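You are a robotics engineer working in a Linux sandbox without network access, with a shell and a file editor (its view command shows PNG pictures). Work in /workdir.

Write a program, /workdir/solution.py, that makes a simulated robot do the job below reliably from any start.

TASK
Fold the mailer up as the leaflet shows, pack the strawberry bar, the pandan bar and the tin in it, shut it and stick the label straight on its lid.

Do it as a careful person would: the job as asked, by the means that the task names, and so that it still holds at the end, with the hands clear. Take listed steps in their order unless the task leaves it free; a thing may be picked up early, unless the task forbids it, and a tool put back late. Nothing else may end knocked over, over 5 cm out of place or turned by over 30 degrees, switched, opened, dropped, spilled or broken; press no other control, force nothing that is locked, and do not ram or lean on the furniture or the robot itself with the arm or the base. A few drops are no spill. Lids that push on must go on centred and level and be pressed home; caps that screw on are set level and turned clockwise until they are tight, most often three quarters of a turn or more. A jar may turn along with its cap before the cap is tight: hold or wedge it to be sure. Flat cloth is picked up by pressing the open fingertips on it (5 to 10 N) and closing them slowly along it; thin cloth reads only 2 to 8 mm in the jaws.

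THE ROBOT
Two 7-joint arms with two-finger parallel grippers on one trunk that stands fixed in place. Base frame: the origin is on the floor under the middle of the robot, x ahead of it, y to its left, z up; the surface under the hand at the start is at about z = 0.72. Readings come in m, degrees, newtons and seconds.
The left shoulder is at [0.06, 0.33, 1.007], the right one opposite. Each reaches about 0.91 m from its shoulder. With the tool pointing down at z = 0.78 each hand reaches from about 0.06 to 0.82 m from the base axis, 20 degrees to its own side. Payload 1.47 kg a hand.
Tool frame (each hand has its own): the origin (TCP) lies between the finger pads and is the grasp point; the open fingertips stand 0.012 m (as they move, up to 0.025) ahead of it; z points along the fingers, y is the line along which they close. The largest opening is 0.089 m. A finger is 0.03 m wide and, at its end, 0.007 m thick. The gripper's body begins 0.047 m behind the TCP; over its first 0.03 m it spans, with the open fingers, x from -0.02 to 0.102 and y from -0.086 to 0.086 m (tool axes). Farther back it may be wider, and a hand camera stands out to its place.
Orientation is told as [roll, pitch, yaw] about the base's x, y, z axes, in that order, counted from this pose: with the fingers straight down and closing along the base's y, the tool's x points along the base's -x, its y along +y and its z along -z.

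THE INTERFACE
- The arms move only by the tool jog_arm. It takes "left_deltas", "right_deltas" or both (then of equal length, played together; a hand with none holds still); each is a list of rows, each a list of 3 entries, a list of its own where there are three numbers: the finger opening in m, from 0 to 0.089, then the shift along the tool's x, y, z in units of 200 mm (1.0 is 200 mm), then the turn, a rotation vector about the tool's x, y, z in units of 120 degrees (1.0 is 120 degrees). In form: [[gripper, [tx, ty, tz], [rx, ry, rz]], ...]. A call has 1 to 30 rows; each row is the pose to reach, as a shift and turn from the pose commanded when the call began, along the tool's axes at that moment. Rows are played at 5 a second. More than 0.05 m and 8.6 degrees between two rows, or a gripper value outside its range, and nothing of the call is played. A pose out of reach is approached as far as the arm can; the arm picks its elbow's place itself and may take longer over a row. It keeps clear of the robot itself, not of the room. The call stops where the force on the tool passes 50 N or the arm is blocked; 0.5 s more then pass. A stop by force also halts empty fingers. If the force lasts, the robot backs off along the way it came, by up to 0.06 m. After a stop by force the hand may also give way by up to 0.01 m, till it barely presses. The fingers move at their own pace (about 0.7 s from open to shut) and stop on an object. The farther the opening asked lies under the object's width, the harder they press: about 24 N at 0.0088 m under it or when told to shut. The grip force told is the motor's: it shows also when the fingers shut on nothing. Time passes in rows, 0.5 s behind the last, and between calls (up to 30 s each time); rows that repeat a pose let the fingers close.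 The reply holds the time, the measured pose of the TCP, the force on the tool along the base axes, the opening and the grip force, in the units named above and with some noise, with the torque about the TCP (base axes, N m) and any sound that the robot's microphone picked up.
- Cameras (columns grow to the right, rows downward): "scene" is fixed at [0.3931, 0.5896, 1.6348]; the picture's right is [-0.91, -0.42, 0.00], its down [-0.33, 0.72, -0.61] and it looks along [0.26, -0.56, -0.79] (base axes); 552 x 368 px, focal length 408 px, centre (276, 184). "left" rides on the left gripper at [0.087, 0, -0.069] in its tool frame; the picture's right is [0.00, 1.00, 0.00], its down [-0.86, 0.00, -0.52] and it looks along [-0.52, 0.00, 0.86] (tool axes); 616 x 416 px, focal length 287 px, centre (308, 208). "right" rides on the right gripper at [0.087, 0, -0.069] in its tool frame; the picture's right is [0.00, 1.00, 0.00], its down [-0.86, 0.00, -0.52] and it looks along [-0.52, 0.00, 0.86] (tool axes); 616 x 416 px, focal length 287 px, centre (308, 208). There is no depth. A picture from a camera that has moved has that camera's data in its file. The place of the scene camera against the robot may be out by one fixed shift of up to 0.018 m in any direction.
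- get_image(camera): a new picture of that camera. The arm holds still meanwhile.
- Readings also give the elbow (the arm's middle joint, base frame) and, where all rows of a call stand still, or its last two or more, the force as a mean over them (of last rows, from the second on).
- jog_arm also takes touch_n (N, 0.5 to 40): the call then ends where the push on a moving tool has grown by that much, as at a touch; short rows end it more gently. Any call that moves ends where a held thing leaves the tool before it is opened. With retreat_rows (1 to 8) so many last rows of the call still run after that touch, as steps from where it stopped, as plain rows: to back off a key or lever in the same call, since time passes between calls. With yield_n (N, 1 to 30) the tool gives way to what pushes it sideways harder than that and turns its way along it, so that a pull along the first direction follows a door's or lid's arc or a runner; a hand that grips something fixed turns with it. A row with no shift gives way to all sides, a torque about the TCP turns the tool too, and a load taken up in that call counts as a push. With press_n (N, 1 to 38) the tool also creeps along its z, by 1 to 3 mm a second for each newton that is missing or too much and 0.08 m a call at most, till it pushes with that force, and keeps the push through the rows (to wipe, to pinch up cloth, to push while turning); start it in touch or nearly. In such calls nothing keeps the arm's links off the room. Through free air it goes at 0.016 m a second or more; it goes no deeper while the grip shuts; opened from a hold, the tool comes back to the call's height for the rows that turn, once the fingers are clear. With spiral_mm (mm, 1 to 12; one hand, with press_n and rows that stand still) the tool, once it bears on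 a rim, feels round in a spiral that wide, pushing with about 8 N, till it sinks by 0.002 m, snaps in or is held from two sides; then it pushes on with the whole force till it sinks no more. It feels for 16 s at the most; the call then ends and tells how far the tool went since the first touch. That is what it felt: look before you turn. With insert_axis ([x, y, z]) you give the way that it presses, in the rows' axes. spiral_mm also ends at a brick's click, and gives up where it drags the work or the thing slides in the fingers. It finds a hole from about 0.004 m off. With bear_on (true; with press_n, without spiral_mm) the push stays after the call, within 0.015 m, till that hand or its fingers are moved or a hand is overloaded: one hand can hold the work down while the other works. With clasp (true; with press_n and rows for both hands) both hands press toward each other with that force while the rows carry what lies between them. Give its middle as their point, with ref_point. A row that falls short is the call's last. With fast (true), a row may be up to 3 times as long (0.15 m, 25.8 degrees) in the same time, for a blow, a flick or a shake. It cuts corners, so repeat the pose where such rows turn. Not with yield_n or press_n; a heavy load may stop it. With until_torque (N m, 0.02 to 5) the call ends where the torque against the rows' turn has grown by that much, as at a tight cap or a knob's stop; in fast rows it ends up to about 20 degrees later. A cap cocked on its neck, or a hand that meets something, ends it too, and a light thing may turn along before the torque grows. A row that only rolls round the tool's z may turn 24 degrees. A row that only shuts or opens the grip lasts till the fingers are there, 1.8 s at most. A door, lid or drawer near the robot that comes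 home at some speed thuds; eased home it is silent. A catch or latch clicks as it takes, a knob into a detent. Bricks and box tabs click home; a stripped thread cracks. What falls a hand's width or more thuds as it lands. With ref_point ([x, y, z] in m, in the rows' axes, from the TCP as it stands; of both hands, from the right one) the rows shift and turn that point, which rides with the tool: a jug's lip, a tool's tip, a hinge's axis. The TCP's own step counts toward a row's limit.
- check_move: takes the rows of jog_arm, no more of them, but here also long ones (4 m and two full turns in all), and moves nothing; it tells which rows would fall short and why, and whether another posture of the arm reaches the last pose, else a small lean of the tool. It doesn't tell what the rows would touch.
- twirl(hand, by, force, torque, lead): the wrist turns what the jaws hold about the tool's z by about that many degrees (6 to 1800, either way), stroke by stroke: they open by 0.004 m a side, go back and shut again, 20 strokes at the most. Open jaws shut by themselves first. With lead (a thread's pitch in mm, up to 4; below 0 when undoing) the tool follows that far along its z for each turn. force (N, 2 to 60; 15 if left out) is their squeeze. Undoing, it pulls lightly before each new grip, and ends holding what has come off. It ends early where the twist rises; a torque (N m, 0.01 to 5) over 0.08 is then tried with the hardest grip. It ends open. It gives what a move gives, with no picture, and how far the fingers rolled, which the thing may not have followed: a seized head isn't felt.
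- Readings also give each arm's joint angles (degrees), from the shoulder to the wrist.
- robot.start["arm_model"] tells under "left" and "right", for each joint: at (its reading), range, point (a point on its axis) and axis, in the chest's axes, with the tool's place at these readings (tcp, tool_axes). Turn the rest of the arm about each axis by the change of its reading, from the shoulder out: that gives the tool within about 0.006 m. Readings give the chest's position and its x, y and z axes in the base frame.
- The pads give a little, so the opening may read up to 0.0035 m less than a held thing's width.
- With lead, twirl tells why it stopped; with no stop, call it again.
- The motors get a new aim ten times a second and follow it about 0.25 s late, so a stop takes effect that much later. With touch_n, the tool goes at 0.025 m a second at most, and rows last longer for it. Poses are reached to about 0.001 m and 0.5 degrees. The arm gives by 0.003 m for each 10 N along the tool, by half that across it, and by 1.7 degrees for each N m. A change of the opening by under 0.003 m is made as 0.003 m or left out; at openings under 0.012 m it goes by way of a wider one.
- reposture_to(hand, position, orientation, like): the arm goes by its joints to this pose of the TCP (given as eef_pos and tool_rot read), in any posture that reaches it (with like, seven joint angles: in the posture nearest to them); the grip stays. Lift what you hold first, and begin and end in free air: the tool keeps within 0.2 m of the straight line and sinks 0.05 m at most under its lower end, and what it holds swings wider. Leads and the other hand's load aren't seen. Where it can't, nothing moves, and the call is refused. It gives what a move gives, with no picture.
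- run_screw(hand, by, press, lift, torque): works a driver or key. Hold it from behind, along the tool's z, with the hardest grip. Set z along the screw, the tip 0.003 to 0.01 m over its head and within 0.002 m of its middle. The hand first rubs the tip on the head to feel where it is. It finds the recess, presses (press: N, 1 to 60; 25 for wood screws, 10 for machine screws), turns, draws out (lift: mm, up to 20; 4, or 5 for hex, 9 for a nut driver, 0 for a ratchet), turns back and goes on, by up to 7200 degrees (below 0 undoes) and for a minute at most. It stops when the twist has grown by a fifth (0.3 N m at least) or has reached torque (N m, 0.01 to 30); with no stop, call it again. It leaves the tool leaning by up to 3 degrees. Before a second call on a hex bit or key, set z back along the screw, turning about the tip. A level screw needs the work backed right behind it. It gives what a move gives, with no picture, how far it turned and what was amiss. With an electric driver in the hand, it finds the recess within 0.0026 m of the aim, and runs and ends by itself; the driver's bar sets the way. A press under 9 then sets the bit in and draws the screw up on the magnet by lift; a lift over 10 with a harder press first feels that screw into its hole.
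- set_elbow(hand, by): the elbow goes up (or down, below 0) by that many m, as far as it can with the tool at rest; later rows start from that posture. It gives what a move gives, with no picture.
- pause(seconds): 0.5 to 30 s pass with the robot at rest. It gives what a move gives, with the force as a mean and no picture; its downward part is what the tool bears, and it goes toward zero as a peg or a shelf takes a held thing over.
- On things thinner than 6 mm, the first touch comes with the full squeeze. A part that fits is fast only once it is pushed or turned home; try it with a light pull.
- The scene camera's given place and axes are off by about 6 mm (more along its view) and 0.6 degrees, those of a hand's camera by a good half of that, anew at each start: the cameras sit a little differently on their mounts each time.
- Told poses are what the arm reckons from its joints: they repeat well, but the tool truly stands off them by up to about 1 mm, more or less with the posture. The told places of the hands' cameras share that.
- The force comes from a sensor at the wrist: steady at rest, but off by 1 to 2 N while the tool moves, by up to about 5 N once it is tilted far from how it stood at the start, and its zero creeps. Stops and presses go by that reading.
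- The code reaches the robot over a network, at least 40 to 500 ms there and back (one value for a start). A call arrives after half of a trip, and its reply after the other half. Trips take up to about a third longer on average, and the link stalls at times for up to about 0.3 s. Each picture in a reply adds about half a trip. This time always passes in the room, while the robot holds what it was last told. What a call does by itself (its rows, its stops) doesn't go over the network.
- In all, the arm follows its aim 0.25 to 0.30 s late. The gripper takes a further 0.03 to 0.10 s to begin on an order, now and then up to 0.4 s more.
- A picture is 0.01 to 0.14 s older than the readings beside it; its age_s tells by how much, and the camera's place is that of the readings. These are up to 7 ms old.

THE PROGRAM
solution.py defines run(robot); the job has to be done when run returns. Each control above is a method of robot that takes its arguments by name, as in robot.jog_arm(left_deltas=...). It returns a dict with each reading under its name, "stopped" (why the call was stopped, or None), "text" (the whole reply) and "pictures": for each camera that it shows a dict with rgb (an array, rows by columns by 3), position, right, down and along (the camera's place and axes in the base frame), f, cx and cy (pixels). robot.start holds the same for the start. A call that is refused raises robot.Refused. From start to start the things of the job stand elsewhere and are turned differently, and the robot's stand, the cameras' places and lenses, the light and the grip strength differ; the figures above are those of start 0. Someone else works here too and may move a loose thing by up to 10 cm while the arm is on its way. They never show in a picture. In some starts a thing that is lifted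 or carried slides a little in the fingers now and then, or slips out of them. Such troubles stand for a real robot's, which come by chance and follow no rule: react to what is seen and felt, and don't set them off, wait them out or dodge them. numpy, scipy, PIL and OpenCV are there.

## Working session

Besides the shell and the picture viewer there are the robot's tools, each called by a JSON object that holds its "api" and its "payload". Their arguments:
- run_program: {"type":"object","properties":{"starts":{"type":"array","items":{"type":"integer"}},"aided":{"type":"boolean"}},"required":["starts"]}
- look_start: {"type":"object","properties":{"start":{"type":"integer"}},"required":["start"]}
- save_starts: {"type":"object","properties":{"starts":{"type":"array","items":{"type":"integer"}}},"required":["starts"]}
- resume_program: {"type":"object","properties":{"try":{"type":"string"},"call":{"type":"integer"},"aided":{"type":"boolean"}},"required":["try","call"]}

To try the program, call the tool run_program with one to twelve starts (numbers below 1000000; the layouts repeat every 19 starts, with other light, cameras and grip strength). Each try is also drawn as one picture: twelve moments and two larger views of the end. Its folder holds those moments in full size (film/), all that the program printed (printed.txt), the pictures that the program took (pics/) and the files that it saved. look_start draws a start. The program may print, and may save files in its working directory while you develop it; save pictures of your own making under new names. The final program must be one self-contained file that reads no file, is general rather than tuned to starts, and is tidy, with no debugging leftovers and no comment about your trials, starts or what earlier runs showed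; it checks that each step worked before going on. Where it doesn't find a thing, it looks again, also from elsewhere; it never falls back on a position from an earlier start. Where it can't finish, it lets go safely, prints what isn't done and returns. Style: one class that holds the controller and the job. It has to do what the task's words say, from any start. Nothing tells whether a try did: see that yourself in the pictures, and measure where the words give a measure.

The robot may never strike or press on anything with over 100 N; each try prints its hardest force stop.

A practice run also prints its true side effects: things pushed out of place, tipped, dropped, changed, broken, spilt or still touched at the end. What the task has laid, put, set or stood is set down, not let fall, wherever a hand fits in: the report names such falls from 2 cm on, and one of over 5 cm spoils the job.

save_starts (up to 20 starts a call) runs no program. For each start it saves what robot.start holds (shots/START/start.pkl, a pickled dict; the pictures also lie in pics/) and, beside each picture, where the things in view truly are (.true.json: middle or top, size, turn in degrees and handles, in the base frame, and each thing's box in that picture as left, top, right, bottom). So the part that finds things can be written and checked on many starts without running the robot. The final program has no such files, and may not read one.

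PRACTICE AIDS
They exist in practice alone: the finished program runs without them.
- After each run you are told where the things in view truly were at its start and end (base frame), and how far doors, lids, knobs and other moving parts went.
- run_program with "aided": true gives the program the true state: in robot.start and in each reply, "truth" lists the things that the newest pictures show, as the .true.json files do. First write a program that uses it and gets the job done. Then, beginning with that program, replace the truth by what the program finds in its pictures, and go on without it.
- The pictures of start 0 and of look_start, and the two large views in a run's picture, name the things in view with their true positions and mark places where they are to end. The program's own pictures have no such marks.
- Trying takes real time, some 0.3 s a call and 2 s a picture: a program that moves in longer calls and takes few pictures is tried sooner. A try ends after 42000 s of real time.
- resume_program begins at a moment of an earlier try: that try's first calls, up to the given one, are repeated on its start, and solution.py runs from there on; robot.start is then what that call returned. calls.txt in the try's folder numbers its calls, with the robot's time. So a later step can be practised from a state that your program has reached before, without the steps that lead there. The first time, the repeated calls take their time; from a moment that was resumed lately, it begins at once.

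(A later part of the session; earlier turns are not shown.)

{"api": "resume_program", "payload": {"try": "044_start8", "call": 202, "aided": true}}

```text
start 8: the program ran to its end; ended at 488 s after 48 calls; force stops 0; side effects: none; picture: runs/045_start8/film.png
truly, at the start (base frame, m): mailer middle [0.415, 0.062, 0.721], turned -90.0 degrees; strawberry bar middle [0.591, -0.286, 0.735], turned 170.0 degrees; mailer inside top [0.419, 0.062, 0.723], turned -90.0 degrees; pandan bar middle [0.58, -0.359, 0.735], turned 173.0 degrees; tin middle [0.479, -0.305, 0.738], turned 172.0 degrees; label middle [0.549, 0.342, 0.795], turned -88.0 degrees; mailer left back ear middle [0.508, 0.177, 0.721], turned to 0.0 degrees (shut 90.0, open 0.0); mailer left lid wing middle [0.601, 0.171, 0.721], turned to 0.0 degrees (shut 90.0, open 0.0); mailer back wall middle [0.509, 0.061, 0.721], turned to -0.0 degrees (shut 90.0, open 0.0); mailer left outer wall middle [0.415, 0.193, 0.721], turned to -0.0 degrees (shut 90.0, open 0.0); mailer left wall top middle [0.416, 0.234, 0.721], turned to 0.0 degrees (shut 90.0, open 0.0); mailer lid middle [0.601, 0.061, 0.721], turned to -0.0 degrees (shut 90.0, open 0.0); label feeder middle [0.586, 0.343, 0.757], turned -88.0 degrees; mailer left inner wall middle [0.416, 0.274, 0.721], turned to 0.0 degrees (shut 90.0, open 0.0); mailer left front ear middle [0.323, 0.178, 0.721], turned to -0.0 degrees (shut 90.0, open 0.0); mailer tuck flap middle [0.69, 0.06, 0.721], turned to -0.0 degrees (shut 90.0, open 0.0)
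truly, at the end (base frame, m): mailer middle [0.422, -0.059, 0.721], turned -82.0 degrees; strawberry bar middle [0.591, -0.286, 0.735], turned 170.0 degrees; mailer inside top [0.426, -0.059, 0.723], turned -82.0 degrees; pandan bar middle [0.58, -0.359, 0.735], turned 173.0 degrees; tin middle [0.479, -0.305, 0.738], turned 172.0 degrees; label middle [0.549, 0.342, 0.795], turned -88.0 degrees; mailer right lid wing middle [0.495, -0.16, 0.851], turned to 0.0 degrees (shut 90.0, open 0.0); mailer right wall top middle [0.434, -0.149, 0.797], turned to 88.9 degrees (shut 90.0, open 0.0); barcode reader middle [0.34, 0.59, 0.742], turned -30.0 degrees; label feeder middle [0.586, 0.343, 0.757], turned -88.0 degrees; sample board middle [0.547, -0.31, 0.723], turned 172.0 degrees; mailer tuck flap middle [0.482, -0.051, 0.94], turned to -0.0 degrees (shut 90.0, open 0.0); mailer right front ear middle [0.403, -0.153, 0.758], turned to 89.5 degrees (shut 90.0, open 0.0); mailer right outer wall middle [0.435, -0.152, 0.759], turned to 89.6 degrees (shut 90.0, open 0.0); mailer right inner wall middle [0.434, -0.145, 0.76], turned to 90.5 degrees (shut 90.0, open 0.0); mailer right back ear middle [0.466, -0.144, 0.758], turned to 89.5 degrees (shut 90.0, open 0.0)
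truly, parts that move: mailer left back ear turns from 90 (shut) to 0 (open) degrees: 0 at the start, -34.6 to 154.3 on the way, 89.5 at the end; mailer left lid wing turns from 90 (shut) to 0 (open) degrees: 0 at the start, -0.5 to 1.3 on the way, -0.5 at the end; mailer back wall turns from 90 (shut) to 0 (open) degrees: -0 at the start, -0 to 89.2 on the way, 89.2 at the end; mailer left outer wall turns from 90 (shut) to 0 (open) degrees: -0 at the start, -0 to 90.3 on the way, 89.6 at the end; mailer left wall top turns from 90 (shut) to 0 (open) degrees: 0 at the start, -0.2 to 98.2 on the way, 93.8 at the end; mailer lid turns from 90 (shut) to 0 (open) degrees: -0 at the start, -0.2 to 0.7 on the way, -0.2 at the end; mailer left inner wall turns from 90 (shut) to 0 (open) degrees: 0 at the start, 0 to 105.8 on the way, 85.7 at the end; mailer left front ear turns from 90 (shut) to 0 (open) degrees: -0 at the start, -29.9 to 155.9 on the way, 89.5 at the end
== side2 @202 t=400
  ease left 4 [  20  -21    6  124    4   75 -142]
  ease right 0 [  41  -18   -7  123    8   70 -157]
rise -0.2 n=6: F 2.0 7.6 2.7 g 89/1 |  |
edge [-0.  -0.7  0.1]: F 2.0 7.6 2.7 g 89/1 |  |
scooped: F -1.2 4.6 0.0 g 89/1 | Li=2 Lo=1 Ltop=2 |
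side 22: F -1.0 1.6 -0.1 g 89/1 | Li=8 Lo=14 Ltop=9 |
side up: F 0.1 1.7 0.1 g 18/0 | Li=7 Lw=-0 Ltop=8 |
roll 52: F 1.1 2.4 1.1 g 18/0 | Li=14 Ltop=35 lid=-0 |
roll 78: F 0.8 1.2 1.3 g 18/0 | Lbe=90 Lfe=90 Li=12 Lo=90 Ltop=62 | -0 -3 1 -82.0 
swap: F -0.3 -0.3 0.9 g 0/23 | Li=9 Lo=86 Ltop=81 | -1 -4 1 -82.0 
open: F -0.3 -0.3 1.0 g 80/0 | Li=8 Ltop=84 | -1 -4 1 -82.0 
astride: F -0.1 0.6 1.1 g 80/1 | Ltop=85 | -1 -4 1 -82.0 
roll 142: F 0.8 0.1 1.5 g 51/1 | Li=43 Lo=89 Ltop=98 | 1 -3 1 -82.0 
roll 166: F 0.2 -1.9 4.3 g 28/2 | Li=64 |
squeeze: F -1.1 -0.1 9.0 g 9/28 | Li=106 Lo=90 Ltop=74 | -0 -2 2 -82.0 
eased: F -0.1 0.3 0.2 g 9/9 |  |
  !237 heard: click, click
pushed 7.8: F 1.0 -0.2 17.4 g 9/10 | back=89 Li=100 Ltop=80 |
pushed 6.1: F 1.5 -1.7 29.8 g 9/10 | Li=92 Ltop=89 | -1 -1 3 -82.0 1
pushed 5.8: F 4.8 -1.5 40.7 g 9/10 | Li=88 Ltop=93 | -1 0 4 -82.0 1
held: F 3.6 -0.9 41.0 g 10/10 | Li=86 Ltop=95 | -1 1 4 -82.0 1
open: F 0.0 0.3 0.0 g 24/0 | Ltop=94 |
side: F 0.0 0.3 -0.1 g 70/0 |  |
== next @250 t=488
```

```bash
cd /workdir && ls && cat core.py
```

```text
__pycache__
core.py
dev.py
e1.py
e2.py
e3.py
e4.py
fitk.py
fold.py
geo.py
job.py
kin.py
lg.py
lib0.py
lib1.py
lib2.py
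m2.py
mk.sh
model.py
pics
runs
shape.py
shots
solution.py
st.py
start0
t1.py
t2.py
t3.py
t4.py
tools_geo.py
tools_list.py
up.py
v
vis.py
import re

import cv2
import numpy as np
from scipy.spatial.transform import Rotation

HANDS = ('left', 'right')
X, Y, Z = np.eye(3)
DOWN = np.diag([-1., 1., -1.])
HALF_TURN = np.diag([-1., -1., 1.])
JOINT_STIFFNESS = np.array([380., 450., 1500., 2500., 1500., 330., 1e4])
OPEN = 89.
CLEAR = 330.


def sin(deg):
    return np.sin(np.radians(deg))


def cos(deg):
    return np.cos(np.radians(deg))


def compass(deg):
    return np.array([cos(deg), sin(deg), 0.])


def turn(axis, deg):
    return cv2.Rodrigues(np.radians(deg) * np.asarray(axis, float))[0]


def tool(camera, lean_x=0., lean_y=0.):
    """Fingers down, the camera toward a compass angle, the wrist leaning toward +x and +y."""
    return turn(Y, lean_x) @ turn(X, -lean_y) @ turn(Z, camera - 180) @ DOWN


def finger_reach(opening):
    """How far the fingertips stand ahead of the TCP."""
    return np.sqrt(55. ** 2 - (opening / 2 - 9) ** 2) - 29.9


def pose(point, axes, opening=0., offset=(0, 0, 0)):
    """The pose (TCP, axes, opening) that puts a point, offset from between the fingertips, at point."""
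    return np.asarray(point, float) - axes @ (offset + finger_reach(opening) * Z), axes, opening


def shifted(p, by):
    return p[0] + by, p[1], p[2]


def up(p, by):
    return shifted(p, by * Z)


def opened(p, opening):
    return p[0], p[1], opening


def flipped(p):
    return p[0], p[1] @ HALF_TURN, p[2]


class Setback(Exception):
    pass


class Job:
    def __init__(self, robot):
        self.robot = robot
        self.reply = robot.start
        self.aim = {h: self.measured(h) for h in HANDS}
        self.chain = {h: self.read_chain(h) for h in HANDS}
        self.table = 720.
        self.held = {}
        self.set_frame((0, 0, 0))

    # ---- frames and readings

    def set_frame(self, place, side=1):
        """Work in the frame at (x, y, yaw) on the table; side -1 mirrors it and swaps the hands."""
        self.origin = np.array([place[0], place[1], self.table])
        self.mirror = np.diag([1., side, 1.])
        self.axes = turn(Z, place[2]) @ self.mirror
        self.side = side
        self.near, self.far = HANDS[::side]

    def to_base(self, p):
        return self.origin + self.axes @ p[0], self.axes @ p[1] @ self.mirror, p[2]

    def to_frame(self, p):
        return self.axes.T @ (p[0] - self.origin), self.axes.T @ p[1] @ self.mirror, p[2]

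    def measured(self, hand):
        axes = Rotation.from_euler('xyz', self.reply[hand + '_tool_rot'], degrees=True).as_matrix() @ DOWN
        return 1000 * np.array(self.reply[hand + '_eef_pos']), axes, self.opening(hand)

    def opening(self, hand):
        return float(np.clip(1000 * self.reply[hand + '_grip_width'], 0, OPEN))

    def aimed(self, hand):
        return self.to_frame(self.aim[hand])

    def actual(self, hand):
        return self.to_frame(self.measured(hand))

    def force(self, hand):
        return self.axes.T @ self.reply[hand + '_contact_force']

    # ---- arm model

    def read_chain(self, hand):
        model, chest = self.robot.start['arm_model'][hand], np.array(self.robot.start['chest position'])
        axis = np.array(model['axis'])
        axis /= np.linalg.norm(axis, axis=1)[:, None]
        cross = np.array([np.cross(np.eye(3), a) for a in axis])
        return dict(at=np.radians(model['at']), limit=np.radians(model['range']), axis=axis, cross=cross,
                    cross2=cross @ cross, point=model['point'] + chest, tcp=model['tcp'] + chest,
                    axes=Rotation.from_matrix(np.array(model['tool_axes']).T).as_matrix())

    def forward(self, hand, q):
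        """TCP (m), tool axes, and each joint's point and axis at the joint angles q."""
        c = self.chain[hand]
        d = (q - c['at'])[:, None, None]
        turns = np.eye(3) + np.sin(d) * c['cross'] + (1 - np.cos(d)) * c['cross2']
        rot, shift, points, axes = np.eye(3), np.zeros(3), np.empty((7, 3)), np.empty((7, 3))
        for i in range(7):
            points[i], axes[i] = rot @ c['point'][i] + shift, rot @ c['axis'][i]
            rot = rot @ turns[i]
            shift = points[i] - rot @ c['point'][i]
        return rot @ c['tcp'] + shift, rot @ c['axes'], points, axes

    def inverse(self, hand, target, q, rest=None):
        """Joint angles near q that reach a base-frame pose, or None."""
        low, high = self.chain[hand]['limit'].T
        for _ in range(40):
            tcp, rot, points, axes = self.forward(hand, q)
            error = np.r_[target[0] / 1000 - tcp, 0.3 * Rotation.from_matrix(target[1] @ rot.T).as_rotvec()]
            jac = np.vstack([np.cross(axes, tcp - points).T, 0.3 * axes.T])
            inv = jac.T @ np.linalg.inv(jac @ jac.T + 1e-4 * np.eye(6))
            step = inv @ error
            if rest is not None:
                pull = 0.3 * (rest - q) * [0, 0, 1, 0, 0.3, 0, 0]
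                step += pull - inv @ (jac @ pull)
            size = np.abs(step).max()
            q = np.clip(q + step * min(1, 0.3 / (size + 1e-9)), low + 0.02, high - 0.02)
            if size < 3e-3:
                break
        return q if np.linalg.norm(error) < 0.003 else None

    def posture(self, hand, path):
        """The most comfortable way to follow a path: its ease (degrees to spare) and first joint angles."""
        c = self.chain[hand]
        targets = [self.to_base(p) for p in path]
        away = targets[0][0] / 1000 - c['point'][0]
        heading = np.degrees(np.arctan2(away[1], away[0])) * c['axis'][0][2]
        best = -99., None
        for wrist in ((0, 60), (80, 60), (-80, 60)):
            for spin in (-115, 0, 115):
                rest = np.radians([heading, 10, 0, 115, *wrist, spin])
                angles = [self.inverse(hand, targets[0], rest, rest)]
                while angles[-1] is not None and len(angles) < len(targets):
                    angles.append(self.inverse(hand, targets[len(angles)], angles[-1]))
                if angles[-1] is None:
                    continue
                q, limit = np.degrees(angles), np.degrees(c['limit'])
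                ease = min(40, (q - limit[:, 0]).min(), (limit[:, 1] - q).min(), 1.5 * (178 - q[:, 3].max()),
                           q[:, 3].min() - 25)
                ease -= 0.05 * np.abs(q[:, [2, 4]]).max(0).sum()
                if ease > best[0]:
                    best = ease, q[0]
            if best[0] > 30:
                break
        return best

    def compliance(self, hand):
        """How many mm the tool gives for each newton on it."""
        tcp, _, points, axes = self.forward(hand, np.radians(self.reply[hand + '_joint angles']))
        jac = self.axes.T @ np.cross(axes, tcp - points).T
        return 1000 * (jac / JOINT_STIFFNESS) @ jac.T + 0.05 * np.eye(3)

    # ---- moves

    def call(self, name, **arguments):
        self.reply = getattr(self.robot, name)(**arguments)
        return self.reply

    def rows(self, paths, step, angle):
        """Cut the hands' paths (of equal length) into rows of at most step mm and angle degrees."""
        last = {h: self.aim[h] for h in paths}
        rows = {h: [] for h in paths}
        for stage in zip(*paths.values()):
            goal = {h: self.to_base(p) for h, p in zip(paths, stage)}
            spin = {h: Rotation.from_matrix(last[h][1].T @ goal[h][1]).as_rotvec(degrees=True) for h in paths}
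            count = max(max(np.linalg.norm(goal[h][0] - last[h][0]) / step, np.linalg.norm(spin[h]) / angle)
                        for h in paths)
            count = max(1, int(np.ceil(count - 1e-3)))
            for h in paths:
                for part in np.arange(1, count + 1) / count:
                    rows[h].append((last[h][0] + part * (goal[h][0] - last[h][0]),
                                    last[h][1] @ turn(spin[h], part), goal[h][2]))
            last = goal
        return rows

    def deltas(self, hand, rows):
        place, axes, _ = self.aim[hand]
        return [[float(g) / 1000, (axes.T @ (p - place) / 200).tolist(),
                 (Rotation.from_matrix(axes.T @ r).as_rotvec(degrees=True) / 120).tolist()] for p, r, g in rows]

    def move(self, hand, *path, other=None, step=35, angle=7.5, settle=0, carrying=False, **options):
        """Follow the path (and the other hand its own); False where the robot stopped or fell short."""
        paths = {hand: path}
        if other:
            paths[HANDS[hand == 'left']] = other
        rows = {h: r + r[-1:] * settle for h, r in self.rows(paths, step, angle).items()}
        while rows[hand]:
            size = int(np.ceil(len(rows[hand]) / np.ceil(len(rows[hand]) / 22)))
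            reply = self.call('jog_arm', **{h + '_deltas': self.deltas(h, r[:size]) for h, r in rows.items()}, **options)
            self.aim.update({h: r[size - 1] for h, r in rows.items()})
            if reply['stopped']:
                self.recover_aims(rows)
                if carrying or 'held thing left' not in reply['text']:
                    return False
                size = int(re.search(r'in row (\d+)', reply['text']).group(1))
                ahead = self.rows({h: [self.to_frame(r[size - 1])] for h, r in rows.items()}, step, angle)
                rows = {h: ahead[h] + r[size:] for h, r in rows.items()}
            elif 'out of reach' in reply['text'] or 'would meet' in reply['text']:
                self.aim.update({h: opened(self.measured(h), self.aim[h][2]) for h in rows})
                return False
            else:
                rows = {h: r[size:] for h, r in rows.items()}
        return True

    def recover_aims(self, moving):
        """A stop makes both arms aim where they stand: take that over, and restore a hold on the card."""
        holds = {h: self.aimed(h) for h in self.held if h not in moving}
        self.aim = {h: opened(self.measured(h), self.aim[h][2]) for h in HANDS}
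        stop = self.reply
        for h, at in holds.items():
            self.move(h, at, step=5)
        self.reply = {**self.reply, 'text': stop['text']}

    def rise(self, hand, height=CLEAR):
        here = self.aimed(hand)
        if here[0][2] < height - 5:
            self.move(hand, up(here, height - here[0][2]), step=45)

    def repose(self, hand, target, angles):
        place, axes, _ = target
        self.call('reposture_to', hand=hand, position=(place / 1000).tolist(), like=angles.tolist(),
                  orientation=Rotation.from_matrix(axes @ DOWN).as_euler('xyz', degrees=True).tolist())
        self.aim[hand] = place, axes, self.aim[hand][2]

    def park(self, hand):
        """Take a free hand up and out to its side, into a known posture."""
        sign = 1 if hand == 'left' else -1
        home = np.array([380., 400. * sign, self.table + CLEAR]), tool(0), 0.
        if np.linalg.norm(self.aim[hand][0] - home[0]) > 10:
            self.rise(hand)
            self.repose(hand, home, self.posture(hand, [self.to_frame(home)])[1])

    def approach(self, hand, path, height=CLEAR):
        """Bring a free hand high over the path's first pose, in a posture that can follow all of it."""
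        over = up(path[0], max(0, height - path[0][0][2]))
        ease, angles = self.posture(hand, [over, *path])
        if angles is None:
            raise Setback(f'the {hand} arm cannot reach its work')
        self.rise(hand, height)
        self.repose(hand, self.to_base(over), angles)
        return ease

    def touch(self, hand, goal, force=3, step=3):
        """Move toward goal until something is felt; the pose there, or None."""
        start = self.aimed(hand)[0]
        if self.move(hand, goal, step=step, touch_n=force):
            return None
        way = (goal[0] - start) / np.linalg.norm(goal[0] - start)
        stop = start + (self.actual(hand)[0] - start) @ way * way, *goal[1:]
        self.aim[hand] = self.to_base(stop)
        return stop

    def bear(self, hand, at, force, tries=3, within=1.5, along=np.eye(3)):
        """Aim past a pose until the force on the tool is the wanted one (along some directions)."""
        give = self.compliance(hand)
        offset = -give @ force
        for _ in range(tries):
            self.move(hand, shifted(at, offset), step=4, settle=1)
            error = along @ (force - self.force(hand))
            if np.linalg.norm(error) < within:
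                break
            offset = offset - give @ error

    def hold_down(self, hand, at, force=28):
        """Pin the card to the table with closed fingertips."""
        at = self.touch(hand, up(at, -8), step=4)
        if at is None:
            raise Setback('no card under the holding hand')
        self.held[hand] = at
        self.bear(hand, self.held[hand], force * Z, within=3)

    def let_up(self, hand, by=30):
        at = self.held.pop(hand)
        self.move(hand, at, step=5)
        self.move(hand, up(at, by))
```

```bash
cd /workdir && cat shape.py fold.py
```

```text
# The blank in mm: x toward the lid, y to the left. Each panel: parent, hinge point, hinge axis, outline.
def blank_panels():
    def box(x0, x1, y0, y1):
        return [(x0, y0), (x1, y0), (x1, y1), (x0, y1)]

    panels = {
        'floor': (None, (0, 0), X, box(-56.4, 56.4, -93, 93)),
        'front': ('floor', (-56.4, 0), Y, box(-131, -56.4, -90, 90)),
        'back': ('floor', (56.4, 0), -Y, box(56.4, 131.7, -90, 90)),
        'lid': ('back', (131.7, 0), -Y, box(131.7, 241.5, -82, 82)),
        'tuck': ('lid', (241.5, 0), -Y, [(241.5, -77.5), (290, -77.5), (304, -71.5), (310, -57.5),
                                         (310, 57.5), (304, 71.5), (290, 77.5), (241.5, 77.5)])}
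    ear = [(58.5, 89.8), (129, 89.8), (127.5, 117), (113.5, 142), (58.5, 142)]
    for side, sign in (('left ', 1), ('right ', -1)):
        for name, parent, hinge, outline in (
                ('back ear', 'back', 89.8, ear),
                ('front ear', 'front', 89.8, [(-x, y) for x, y in ear]),
                ('outer', 'floor', 93, box(-57.5, 57.5, 93, 168.4)),
                ('top', side + 'outer', 168.4, box(-54, 54, 168.4, 175.2)),
                ('inner', side + 'top', 175.2, [(-53.5, 175.2), (53.5, 175.2), (50.5, 248.5), (-50.5, 248.5)]),
                ('wing', 'lid', 81.8, [(134.5, 81.8), (235, 81.8), (212, 147.5), (180, 147.5), (160, 130), (144, 108)])):
            panels[side + name] = parent, (0, sign * hinge), sign * X, [(x, sign * y) for x, y in outline]
    return panels


PANELS = blank_panels()

# Lifting by an edge: fold angle, push on the edge (N), fingertip past the edge, yaw, pitch, roll, opening.
BACK_LIFT = [(5, 6, 6, -28, 6, 14), (12, 5.5, 6, -27, 8, 16), (22, 5, 6, -26, 10, 18), (35, 4, 7, -23, 10, 20),
             (50, 2, 8, -17, 10, 20), (65, 0, 10, -10, 10, 20), (80, 0, 13, -3, 10, 20), (90, 0, 15, 0, 5, 20)]
FRONT_LIFT = [(12, 6.5, 6, -9, 5, 14, 89), (20, 6.5, 6, -8, 7, 14, 89), (30, 6, 6, -7, 10, 12, 89),
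              (40, 5, 7, -5, 12, 10, 89), (48, 4, 8, -3, 14, 8, 76), (55, 3, 9, -2, 14, 8, 60),
              (62, 2, 10, 0, 14, 8, 44), (70, 0, 11, 0, 14, 8, 28)]
SIDE_LIFT = [(5, 4.5, 6, -9, 5, 14, 89), (12, 4, 6, -9, 7, 14, 89), (22, 4, 6, -8, 10, 12, 89),
             (35, 3, 7, -6, 14, 10, 89), (50, 2, 8, -3, 18, 6, 75), (62, 0, 10, 0, 20, 3, 55),
             (74, 0, 12, 0, 20, 0, 35), (84, 0, 12, 0, 20, 0, 18)]
# Bending the back wall over: fold angle, radius, fingertip past that, y, lean toward x, lean toward y.
BACK_CREASE = [(26, 180, 14, 120, 12, 24), (28, 164, 14, 120, 12, 24), (42, 164, 14, 120, 12, 24),
               (56, 164, 14, 120, 12, 24), (70, 164, 14, 120, 10, 24), (84, 164, 14, 120, 10, 24),
               (98, 146, 0, 116, 8, 24), (112, 142, 0, 108, 6, 22), (124, 136, 0, 92, 4, 18),
               (128, 115, 0, 66, 4, 12), (126, 88, 0, 50, 4, 8), (124, 63, 0, 40, 4, 6), (160, 62, 0, 40, 4, 6)]
# Sweeping an ear: angle round its hinge, radius, height, camera, lean toward x, lean toward y.
EAR_SWEEP = {
    1: [(-68, 50, 14, 0, 12, 44), (-30, 46, 14, 0, 8, 44), (0, 45, 14, 0, 6, 44), (25, 45, 15, 0, 3, 44),
        (45, 45, 17, 3, 0, 45), (65, 45, 19, 6, -3, 46), (85, 44, 22, 10, -5, 46), (105, 44, 22, 14, -6, 46),
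        (120, 44, 21, 17, -6, 46), (133, 44, 20, 20, -6, 46)],
    -1: [(-70, 54, 11, 0, -12, 28), (-30, 46, 11, 0, -10, 28), (0, 45, 11, 0, -9, 28), (25, 45, 13, 4, -6, 28),
         (45, 45, 16, 10, -3, 30), (65, 45, 19, 18, 0, 32), (85, 44, 22, 26, 0, 34), (105, 44, 22, 32, 0, 36),
         (120, 44, 21, 36, 0, 38), (133, 44, 20, 38, 0, 40)]}


def panel_frames(folds):
    """Each panel's rotation and shift from the flat blank, for the given fold angles."""
    frames = {None: (np.eye(3), np.zeros(3))}
    for name, (parent, hinge, axis, _) in PANELS.items():
        rot, shift = frames[parent]
        fold, pivot = turn(axis, folds.get(name, 0)), np.array([*hinge, 1.5])
        frames[name] = rot @ fold, shift + rot @ (pivot - fold @ pivot)
    return frames


def panel_point(folds, name, point):
    rot, shift = panel_frames(folds)[name]
    return rot @ point + shift


def hook_axes(outward, aside, yaw, pitch, roll):
    """Fingers closing along a compass angle, the wrist leaning outward by pitch and aside by roll."""
    return turn(Z, outward - aside * yaw) @ turn(Y, pitch) @ turn(X, -aside * roll) @ tool(90)


def on_hinge(hinge, outward, aside, along, angle, radius, depth, yaw, pitch, roll, opening=OPEN):
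    """The outer finger's trailing corner against the underside of a panel turned by angle about its hinge."""
    point = (compass(outward) * (hinge + radius * cos(angle) + 1.5 * sin(angle)) + compass(outward + 90) * along
             + Z * (1.5 + radius * sin(angle) - 1.5 * cos(angle)))
    return pose(point, hook_axes(outward, aside, yaw, pitch, roll), opening, (14 * aside, opening / 2, -depth))


def on_wing(angle, radius, depth, yaw, pitch, roll, along=121):
    return on_hinge(56.4, 0, 1, along, angle, radius, depth, yaw, pitch, roll)


def on_front(*how):
    return flipped(on_hinge(56.4, 180, -1, -58, *how))


    # ---- folding

    def scoop(self, edge, outward, aside, flip, pin, push):
        """Get the outer finger's pad behind a panel's edge while the far hand pins the floor at pin.

        One corner of the pad is pressed to the edge and rolled up with it, then the other corner is swung
        in lower down. Gives the edge's offset from where it was expected.
        """
        hand, out, lift = self.near, compass(outward), 28 * sin(14) + 0.5

        def corner(gap, height, *tilt):
            p = pose([*edge, height] + gap * out, hook_axes(outward, aside, *tilt), OPEN, (-14 * aside, OPEN / 2, 0))
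            return flipped(p) if flip else p

        self.move(self.far, up(pin, 8), other=[corner(7, 10, 6, 2.5, 0)], step=45)
        down = self.touch(hand, corner(7, -6, 6, 2.5, 0), force=2, step=2)
        height = down[0][2] - corner(7, 0, 6, 2.5, 0)[0][2]
        self.hold_down(self.far, pin, 33)
        contact, give = corner(0, height, 6, 2.5, 0), self.compliance(hand)
        aim = 2 * out - give @ (3 * Z + 2 * out)
        for _ in range(12):
            self.move(hand, shifted(contact, aim), step=3, settle=1)
            force = self.force(hand)
            missing = push + force[2] - force @ out
            if missing < 1 and force[2] > 1.5:
                break
            aim = aim - give @ (np.clip(missing, -2, 3) * (force[2] > 1.5) * out + np.clip(3 - force[2], -1, 2) * Z)
        self.S(f'rise {self.actual(hand)[0][2] - contact[0][2]:.1f} n={_}')
        offset = (self.actual(hand)[0] - contact[0]) @ out * out + height * Z
        self.S(f'edge {offset.round(1)}')
        by = offset - self.compliance(hand) @ (push * out)
        self.move(hand, shifted(corner(0, lift, 6, 3, 14), by), step=5, angle=4)
        self.move(hand, shifted(corner(0, lift, 0, 3.5, 14), by), shifted(corner(4, lift, -9, 5, 14), by), step=5, angle=3)
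        self.S('scooped')
        return offset

    def pressed(self, path, steps, offset, outward, slant=0.):
        """A lifting path aimed into the edge, so that the pad keeps its friction hold."""
        give, out = self.compliance(self.near), compass(outward)
        result = []
        for p, (angle, push, *_) in zip(path, steps):
            along = cos(slant) * (cos(angle) * out + sin(angle) * Z) + sin(slant) * compass(outward + 90)
            result.append(shifted(p, (offset @ along - offset[2] * along[2]) * along + offset[2] * Z - push * give @ along))
        return result

    def raise_back(self):
        near, far = self.near, self.far
        path = [flipped(on_wing(angle, 164.8, *rest)) for angle, _, *rest in BACK_LIFT]
        first = flipped(pose([237, 97, 0], hook_axes(19.3, 1, 6, 2.5, 0), OPEN, (-14, OPEN / 2, 0)))
        pin = pose([-25, -40, 7], tool(-90, -5, -18))
        self.approach(near, [first, path[0], path[-1]])
        self.approach(far, [pin])
        offset = self.scoop((230.4, 95), 19.3, 1, True, pin, 6.5)
        lift = self.pressed(path, BACK_LIFT, offset, 0, 19.3)
        self.move(near, lift[0], step=6, angle=4)
        self.move(near, *lift[1:3], step=10)
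        self.move(near, *lift[3:], step=18)
        self.S('back up')
        self.move(near, *path[-2:2:-1], shifted(path[3], [16, 0, -4]), shifted(path[3], [20, 0, 100]), step=25)
        self.let_up(far)

    def crease_back(self):
        near, far = self.near, self.far

        def behind(angle, radius, depth, along, *lean):
            point = [56.4 + radius * cos(angle) + 1.5 * sin(angle), along, 1.5 + radius * sin(angle) - 1.5 * cos(angle)]
            return pose(point, tool(0, *lean), 0, (-15, 0, -depth))

        path = [behind(*step) for step in BACK_CREASE]
        pin = pose([0, -205, 5], tool(0, 0, -15))
        self.approach(near, [path[0], path[5], path[8], path[-1]])
        self.approach(far, [pin])
        self.move(far, up(pin, 8), other=[up(path[0], 70)], step=45)
        self.hold_down(far, pin, 32)
        self.move(near, *path[:9], step=20)
        self.S('wing')
        self.move(near, *path[9:12], step=12)
        self.S('wall')
        self.overbend(lambda angle: behind(angle, 62, 0, 40, 4, 6), 135)
        free = behind(84, 150, 0, 118, 10, 24)
        self.move(near, *path[11:5:-1], free, shifted(free, [15, 70, 40]), step=20)
        self.let_up(far); self.pic('scene'); self.S('rest')

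    def overbend(self, at, start):
        """Press a wall far over and give the crease time to set."""
        self.move(self.near, at(start), at(146), at(155), step=6, settle=10)
        self.S('155')
        self.move(self.near, at(161), step=3, settle=10)
        self.S('161')
        self.move(self.near, at(166), step=3, settle=18)
        self.S('166')
        self.move(self.near, at(150), at(start), step=8)

    def raise_front(self):
        near, far = self.near, self.far
        path = [on_front(angle, 74.6, *rest) for angle, _, *rest in FRONT_LIFT]
        first = flipped(pose([-138, 30, 0], hook_axes(180, -1, 6, 2.5, 0), OPEN, (14, OPEN / 2, 0)))
        pin = pose([12, -15, 9], tool(-90, 0, -22))
        over = [on_front(angle, 63, 0, 0, 14, 8, 22) for angle in (80, 90)]
        self.approach(near, [first, path[1], path[-1], over[-1]])
        self.approach(far, [pin])
        offset = self.scoop((-131, 30), 180, -1, True, pin, 6.5)
        lift = self.pressed(path, FRONT_LIFT, offset, 180)
        self.move(near, *lift[:3], step=8)
        self.move(near, *lift[3:], *over, step=7)
        self.S('front up')
        rest = [on_front(angle, 76, 12, 0, 14, 8, 22) for angle in (68, 54, 36)]
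        self.move(near, over[0], *rest, shifted(rest[-1], [-14, 0, 0]), shifted(rest[-1], [-16, 0, 60]), step=12)
        self.let_up(far)

    def crease_front(self):
        near, far = self.near, self.far

        def behind(angle, radius, depth):
            point = [-56.4 - radius * cos(angle) - 1.5 * sin(angle), -40, 1.5 + radius * sin(angle) - 1.5 * cos(angle)]
            return pose(point, tool(75, -14, 10), 0, (10, 7, -depth))

        hook = [behind(32, 86, 12)] + [behind(angle, 75, 12) for angle in (36, 50, 64)]
        over = [behind(angle, 63, 0) for angle in (78, 92, 105, 118, 130, 158)]
        pin = pose([-15, -205, 5], tool(0, 0, -18))
        self.approach(near, [hook[0], over[1], over[-1]])
        self.approach(far, [pin])
        self.move(far, up(pin, 8), other=[up(hook[0], 30)], step=45)
        self.hold_down(far, pin, 32)
        self.move(near, *hook, *over[:5], step=12)
        self.S('130')
        self.overbend(lambda angle: behind(angle, 63, 0), 135)
        self.move(near, *over[-2::-1], behind(60, 80, 12), behind(66, 170, 12), step=15)
        self.let_up(far)
        self.stand_back()

    def fold_ear(self, end):
        """Sweep the ear of the back (end 1) or front (end -1) wall round, pushing low down by its foot."""
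        path = [pose([end * (56.4 + 0.1 * z - radius * sin(angle)), 89.8 + radius * cos(angle), z], tool(*lean))
                for angle, radius, z, *lean in EAR_SWEEP[end]]
        start = shifted(path[0], [0, 45, 20])
        self.approach(self.near, [start, *path[::3]])
        self.move(self.near, up(start, 60), start, path[0], step=45)
        self.move(self.near, *path[1:], step=9, settle=3)
        self.move(self.near, *path[-2:3:-1], shifted(path[4], [0, 50, 40]), step=15)
        self.S('ear rest')

    def pin_floor(self):
        pin = pose([-18, -12, 6], tool(180, 0, -11))
        entry = shifted(pin, [-24, 0, 90])
        self.approach(self.far, [entry, pin])
        self.move(self.far, entry, up(pin, 70), up(pin, 30), step=30)
        return pin

    def leave_floor(self):
        self.let_up(self.far, 25)
        here = self.aimed(self.far)
        self.move(self.far, shifted(here, [0, -15, 55]), shifted(here, [-20, -60, 90]), shifted(here, [-20, -130, 130]))

    def fold_side(self):
        near, far = self.near, self.far
        path = [on_hinge(93, 90, -1, -14, angle, 155.2, *rest) for angle, _, *rest in SIDE_LIFT]
        first = pose([-14, 255, 0], hook_axes(90, -1, 6, 2.5, 0), OPEN, (14, OPEN / 2, 0))

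        def rolled(roll, reach, pitch, opening, finger):
            point = panel_point({'left outer': 90, 'left top': roll / 2, 'left inner': roll / 2}, 'left inner',
                                (-12, 175.2 + reach, 0))
            return pose(point, tool(180, 0, pitch), opening, (0, finger * opening / 2, 0))

        over = [rolled(roll, 62, pitch, 18, 1) for roll, pitch in ((5, 20), (20, 24), (35, 28), (52, 28), (65, 24), (78, 20))]
        self.approach(near, [first, path[1], path[-1], over[-1]])
        offset = self.scoop((-14, 248.5), 90, -1, False, self.pin_floor(), 4.5)
        lift = self.pressed(path, SIDE_LIFT, offset, 90)
        self.move(near, lift[0], step=6, angle=4)
        self.move(near, *lift[1:3], step=10)
        self.S('side 22')
        self.move(near, *lift[3:], step=12)
        self.S('side up')
        self.move(near, *over[:4], step=8)
        self.S('roll 52')
        self.leave_floor()
        self.move(near, *over[4:], step=8)
        self.S('roll 78')
        self.move(near, rolled(88, 60, 20, 18, 1), *(rolled(88, 58, 20, g, 1) for g in (12, 6, 0)), step=5)
        self.move(near, rolled(90, 55, -10, 0, -1), step=5)
        self.S('swap')
        self.move(near, *(rolled(92, 54, -10, g, -1) for g in range(8, 81, 8)), step=6)
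        self.S('open')
        self.move(near, rolled(95, 54, 12, 80, -1), step=6, angle=4)
        self.S('astride')
        steps = []
        for roll in range(102, 167, 8):
            pitch, reach = np.interp(roll, (95, 140, 166), (12, 5, 0)), np.interp(roll, (95, 140), (54, 66))
            inset = 95.5 - rolled(roll, reach, 0, 0, 0)[0][1]
            steps.append(rolled(roll, reach, pitch, inset / cos(pitch), -1))
        self.move(near, *steps[:6], step=6)
        self.S('roll 142')
        self.move(near, *steps[6:], step=6)
        self.S('roll 166')
        low = pose([-12, 89.6, 12], tool(180), 6)
        self.move(near, opened(shifted(low, [0, -3, 0]), 14), opened(low, 0), step=3, settle=4)
        self.S('squeeze')
        self.move(near, low, settle=2)
        self.S('eased')
        low = up(low, -4)
        for force in (20, 30, 42):
            self.bear(near, low, force * Z, within=4, along=np.outer(Z, Z))
            self.S(f'pushed {self.actual(near)[0][2] - 25:.1f}')
        self.move(near, self.aimed(near), settle=10)
        self.S('held')
        self.move(near, up(low, 2), step=4)
        self.move(near, opened(up(low, 2), 24), settle=1)
        self.S('open')
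        self.move(near, opened(up(low, 20), 60), opened(up(low, 95), 70))

    def press_home(self, top):
        near = self.near
        self.move(near, up(top, 24), settle=2)
        self.move(near, up(top, 6))
        top = self.touch(near, up(top, -6))
        self.bear(near, top, 24 * Z, within=4)
        self.bear(near, top, 38 * Z, within=4)
        self.move(near, self.aimed(near), settle=8)
        self.S('pressed')
        self.move(near, top, step=4)
        self.move(near, up(top, 10), shifted(top, [-15, 0, 40]))
        self.S('free')

    def carry(self, hand, place):
        """Take the box by its front wall and slide it to (x, y, yaw)."""
        grip = pose([-56.4, 0, 48], tool(90), 0)
        start = self.origin, self.axes
        self.set_frame(place, self.side)
        end = self.to_base(grip)
        self.origin, self.axes = start
        end = self.to_frame(end)
        self.approach(hand, [grip, end])
        self.move(hand, opened(up(grip, 50), 44), opened(grip, 44), step=30)
        self.move(hand, grip, settle=1)
        self.S('gripped', hand)
        self.move(hand, up(grip, 1), up(end, 1), end, step=10, angle=3)
        self.move(hand, opened(end, 30), opened(up(end, 60), 30))
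        self.set_frame(place, self.side)
        self.S('moved', hand)

    def stand_back(self):
        """Both hands up, out to their sides and into a known posture."""
        for hand in HANDS:
            self.park(hand)
```

```bash
cd /workdir && cat dev.py st.py mk.sh lg.py vis.py
```

```text
import pickle
np.set_printoptions(suppress=True)
SHORT=lambda n:n[7:].replace(' wall','').replace('left ','L').replace('right ','R').replace(' ','').replace('backear','be').replace('frontear','fe').replace('lidwing','w').replace('outer','o').replace('inner','i').replace('flap','')
class Dev(Job):
    def call(s,name,**kw):
        o=getattr(s.robot,name)(**kw); s.n+=1
        if o.get('truth'):
            s.new=set()
            for t in o['truth']: s.T[t['name']]=t; s.new.add(t['name'])
        if 'left_eef_pos' in o: s.reply=o
        s.log.append({k:v for k,v in o.items() if k!='pictures'}); s.log[-1].update(n=s.n,name=name)
        if name!='get_image':
            x=[l for l in o['text'].split('\n') if l and not l.startswith(('left_','right_','chest','time_s','stops so')) and 'joints allow' not in l]
            x=[l for l in x if not('touch_n' in kw and 'as was asked' in l) and not(name=='reposture_to' and 'went by' in l)]
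            if x and name!='check_move': print(f'  !{s.n}',' / '.join(x)[:200])
        return o
    def approach(s,h,path,*a,**k):
        e=Job.approach(s,h,path,*a,**k)
        if e<15: print('  ease',h,round(e),np.round(s.reply[h+'_joint angles']).astype(int))
        return e
    def true_place(s):
        m=s.T['mailer']; return (1000*m['centre'][0],1000*m['centre'][1],(m['yaw']+180)%180-90)
    def move(s,*a,**k):
        ok=Job.move(s,*a,**k)
        if not ok and 'touch_n' not in k: s.S('STOP',a[0]); s.pic('scene'); raise Setback('move stopped')
        return ok
    def S(s,tag,h=None):
        h=h or s.near; f=lambda v,n=1:' '.join(f'{x:.{n}f}' for x in v); m=s.T['mailer']
        c=s.axes.T@(1000*np.array(m['centre'])-s.origin)
        ang={SHORT(n):s.T[n]['now'] for n in sorted(s.new) if 'now' in s.T[n]}
        ch=' '.join(f'{k}={v:.0f}' for k,v in ang.items() if abs(v-s.shown.get(k,0))>0.9); s.shown.update({k:v for k,v in ang.items() if abs(v-s.shown.get(k,0))>0.9})
        print(f"{tag}: F {f(s.force(h))} g {s.opening(h):.0f}/{s.reply[h+'_finger_force']:.0f} | {ch} |",*([f(c,0),m['yaw'],m['tilt'] or ''] if 'mailer' in s.new and (np.abs(c[:2]).max()>1.6 or m['tilt']) else []))
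    def pic(s,cam): return s.call('get_image',camera=cam)['pictures'][cam]
def run(robot):
    c=Dev.__new__(Dev)
    if RESUME:
        c.__dict__.update(pickle.load(open(f'/workdir/runs/{RESUME}/state_{STAGES[0].split(":")[0]}.pkl','rb'))); c.robot=robot; c.reply=robot.start; c.log=[]
    else:
        c.n=0; c.log=[]; c.shown={}; c.T={t['name']:t for t in robot.start.get('truth') or []}; c.new=set(c.T); c.__init__(robot)
    try:
        for name in STAGES:
            a=name.split(':')
            pickle.dump({k:v for k,v in c.__dict__.items() if k not in('robot','reply','log')},open(f'state_{a[0]}.pkl','wb')); print(f'== {a[0]} @{c.n} t={c.reply["time_s"]:.0f}')
            if a[-1]=='stop' or globals()['st_'+a[0]](c) is False: break
    except Setback as e: print('SETBACK',e)
    finally: pickle.dump(c.log,open('log.pkl','wb'))

def at(c,side): c.set_frame(c.true_place(),side)
def st_back(c): at(c,1); c.raise_back()
def st_back2(c): at(c,1); c.stand_back(); c.crease_back()
def st_front(c): at(c,-1); c.raise_front()
def st_front2(c): at(c,-1); c.crease_front(); c.pic('scene'); c.S('walls')
def st_ears(c):
    at(c,-1); pin=c.pin_floor(); c.move(c.far,up(pin,8),step=45); c.hold_down(c.far,pin,22)
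    c.fold_ear(1); c.fold_ear(-1); c.leave_floor(); c.stand_back(); c.pic('scene'); c.S('ears')
def st_side(c):
    at(c,-1); c.stand_back(); c.fold_side(); c.stand_back(); c.pic('scene'); c.S('side')
def st_move(c):
    at(c,1); c.stand_back(); x,y,_=c.true_place(); c.carry('left',(x,-60,8)); c.stand_back()
def st_ears2(c):
    at(c,1); pin=c.pin_floor(); c.move(c.far,up(pin,8),step=45); c.hold_down(c.far,pin,22)
    c.fold_ear(1); c.fold_ear(-1); c.leave_floor(); c.stand_back(); c.pic('scene'); c.S('ears')
def st_side2(c):
    at(c,1); c.stand_back(); c.fold_side(); c.stand_back(); c.pic('scene'); c.S('side')
#!/bin/bash
# mk.sh "stage stage next:stop" [run number]
cd /workdir
R=""; [ -n "$2" ] && R=$(basename $(ls -d runs/$2*))
python3 - <<P
core=open('core.py').read(); i=core.index('class Setback')
import os
parts=[core[:i],open('shape.py').read(),'\n',core[i:]]+[open(f).read() for f in ('see.py','fold.py','pack.py') if os.path.exists(f)]
open('job.py','w').write(''.join(parts))
open('solution.py','w').write(''.join(parts)+open('dev.py').read()+open('st.py').read()+'STAGES=%r; RESUME=%r\n'%('$1'.split(),'$R'))
if '$R':
    import pickle; print('$R call',pickle.load(open('runs/$R/state_'+'$1'.split()[0]+'.pkl','rb'))['n'])
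P
python3 -m py_compile solution.py
import pickle,sys,numpy as np,glob
np.set_printoptions(suppress=True,linewidth=200)
L=pickle.load(open(glob.glob(f'/workdir/runs/{sys.argv[1]}*/log.pkl')[0],'rb'))
for o in L:
    if int(sys.argv[2])<=o['n']<int(sys.argv[3]) and 'left_eef_pos' in o:
        print(o['n'],o['name'][:4],*[f"{h[0]} {np.round(np.array(o[h+'_eef_pos'])*1000,1)} {o[h+'_tool_rot']} g{o[h+'_grip_width']*1000:.1f} F{o[h+'_contact_force']} T{o[h+'_wrist_torque']} q{np.round(o[h+'_joint angles']).astype(int)}" for h in (sys.argv[4:] or ('left','right'))])
import json,numpy as np,cv2
from PIL import Image
def load(f):
    d=json.load(open(f[:-4]+'.json')); d={k:(np.array(v) if isinstance(v,list) else v) for k,v in d.items()}
    d['rgb']=np.array(Image.open(f).convert('RGB')); return d
def proj(p,X):
    D=np.asarray(X,float)-p['position']; z=D@p['along']
    return np.stack([p['cx']+p['f']*(D@p['right'])/z,p['cy']+p['f']*(D@p['down'])/z],-1)
def rect(p,o,ex,ey,us,vs):
    U,V=np.meshgrid(us,vs); X=np.array(o)+U[...,None]*np.array(ex)+V[...,None]*np.array(ey)
    q=proj(p,X).astype(np.float32)-0.5
    return cv2.remap(p['rgb'],q[...,0],q[...,1],cv2.INTER_CUBIC)
def grid(im,us,vs,step=0.01):
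    im=im.copy(); ov=im.copy()
    for ax,a in enumerate((us,vs)):
        for t in np.arange(np.ceil(min(a)/step),np.floor(max(a)/step)+1):
            i=int(np.argmin(abs(a-t*step))); col=(255,255,0) if t%5==0 else (0,255,255)
            if ax==0:
                cv2.line(ov,(i,0),(i,im.shape[0]),col,1)
                if t%5==0: cv2.putText(im,str(int(round(t*step*1000))),(i+2,12),0,0.45,(255,0,0),1);cv2.putText(ov,str(int(round(t*step*1000))),(i+2,12),0,0.45,(255,0,0),1)
            else:
                cv2.line(ov,(0,i),(im.shape[1],i),col,1)
                if t%5==0: cv2.putText(im,str(int(round(t*step*1000))),(2,i-2),0,0.45,(255,0,0),1);cv2.putText(ov,str(int(round(t*step*1000))),(2,i-2),0,0.45,(255,0,0),1)
    return cv2.addWeighted(im,0.75,ov,0.25,0)
```

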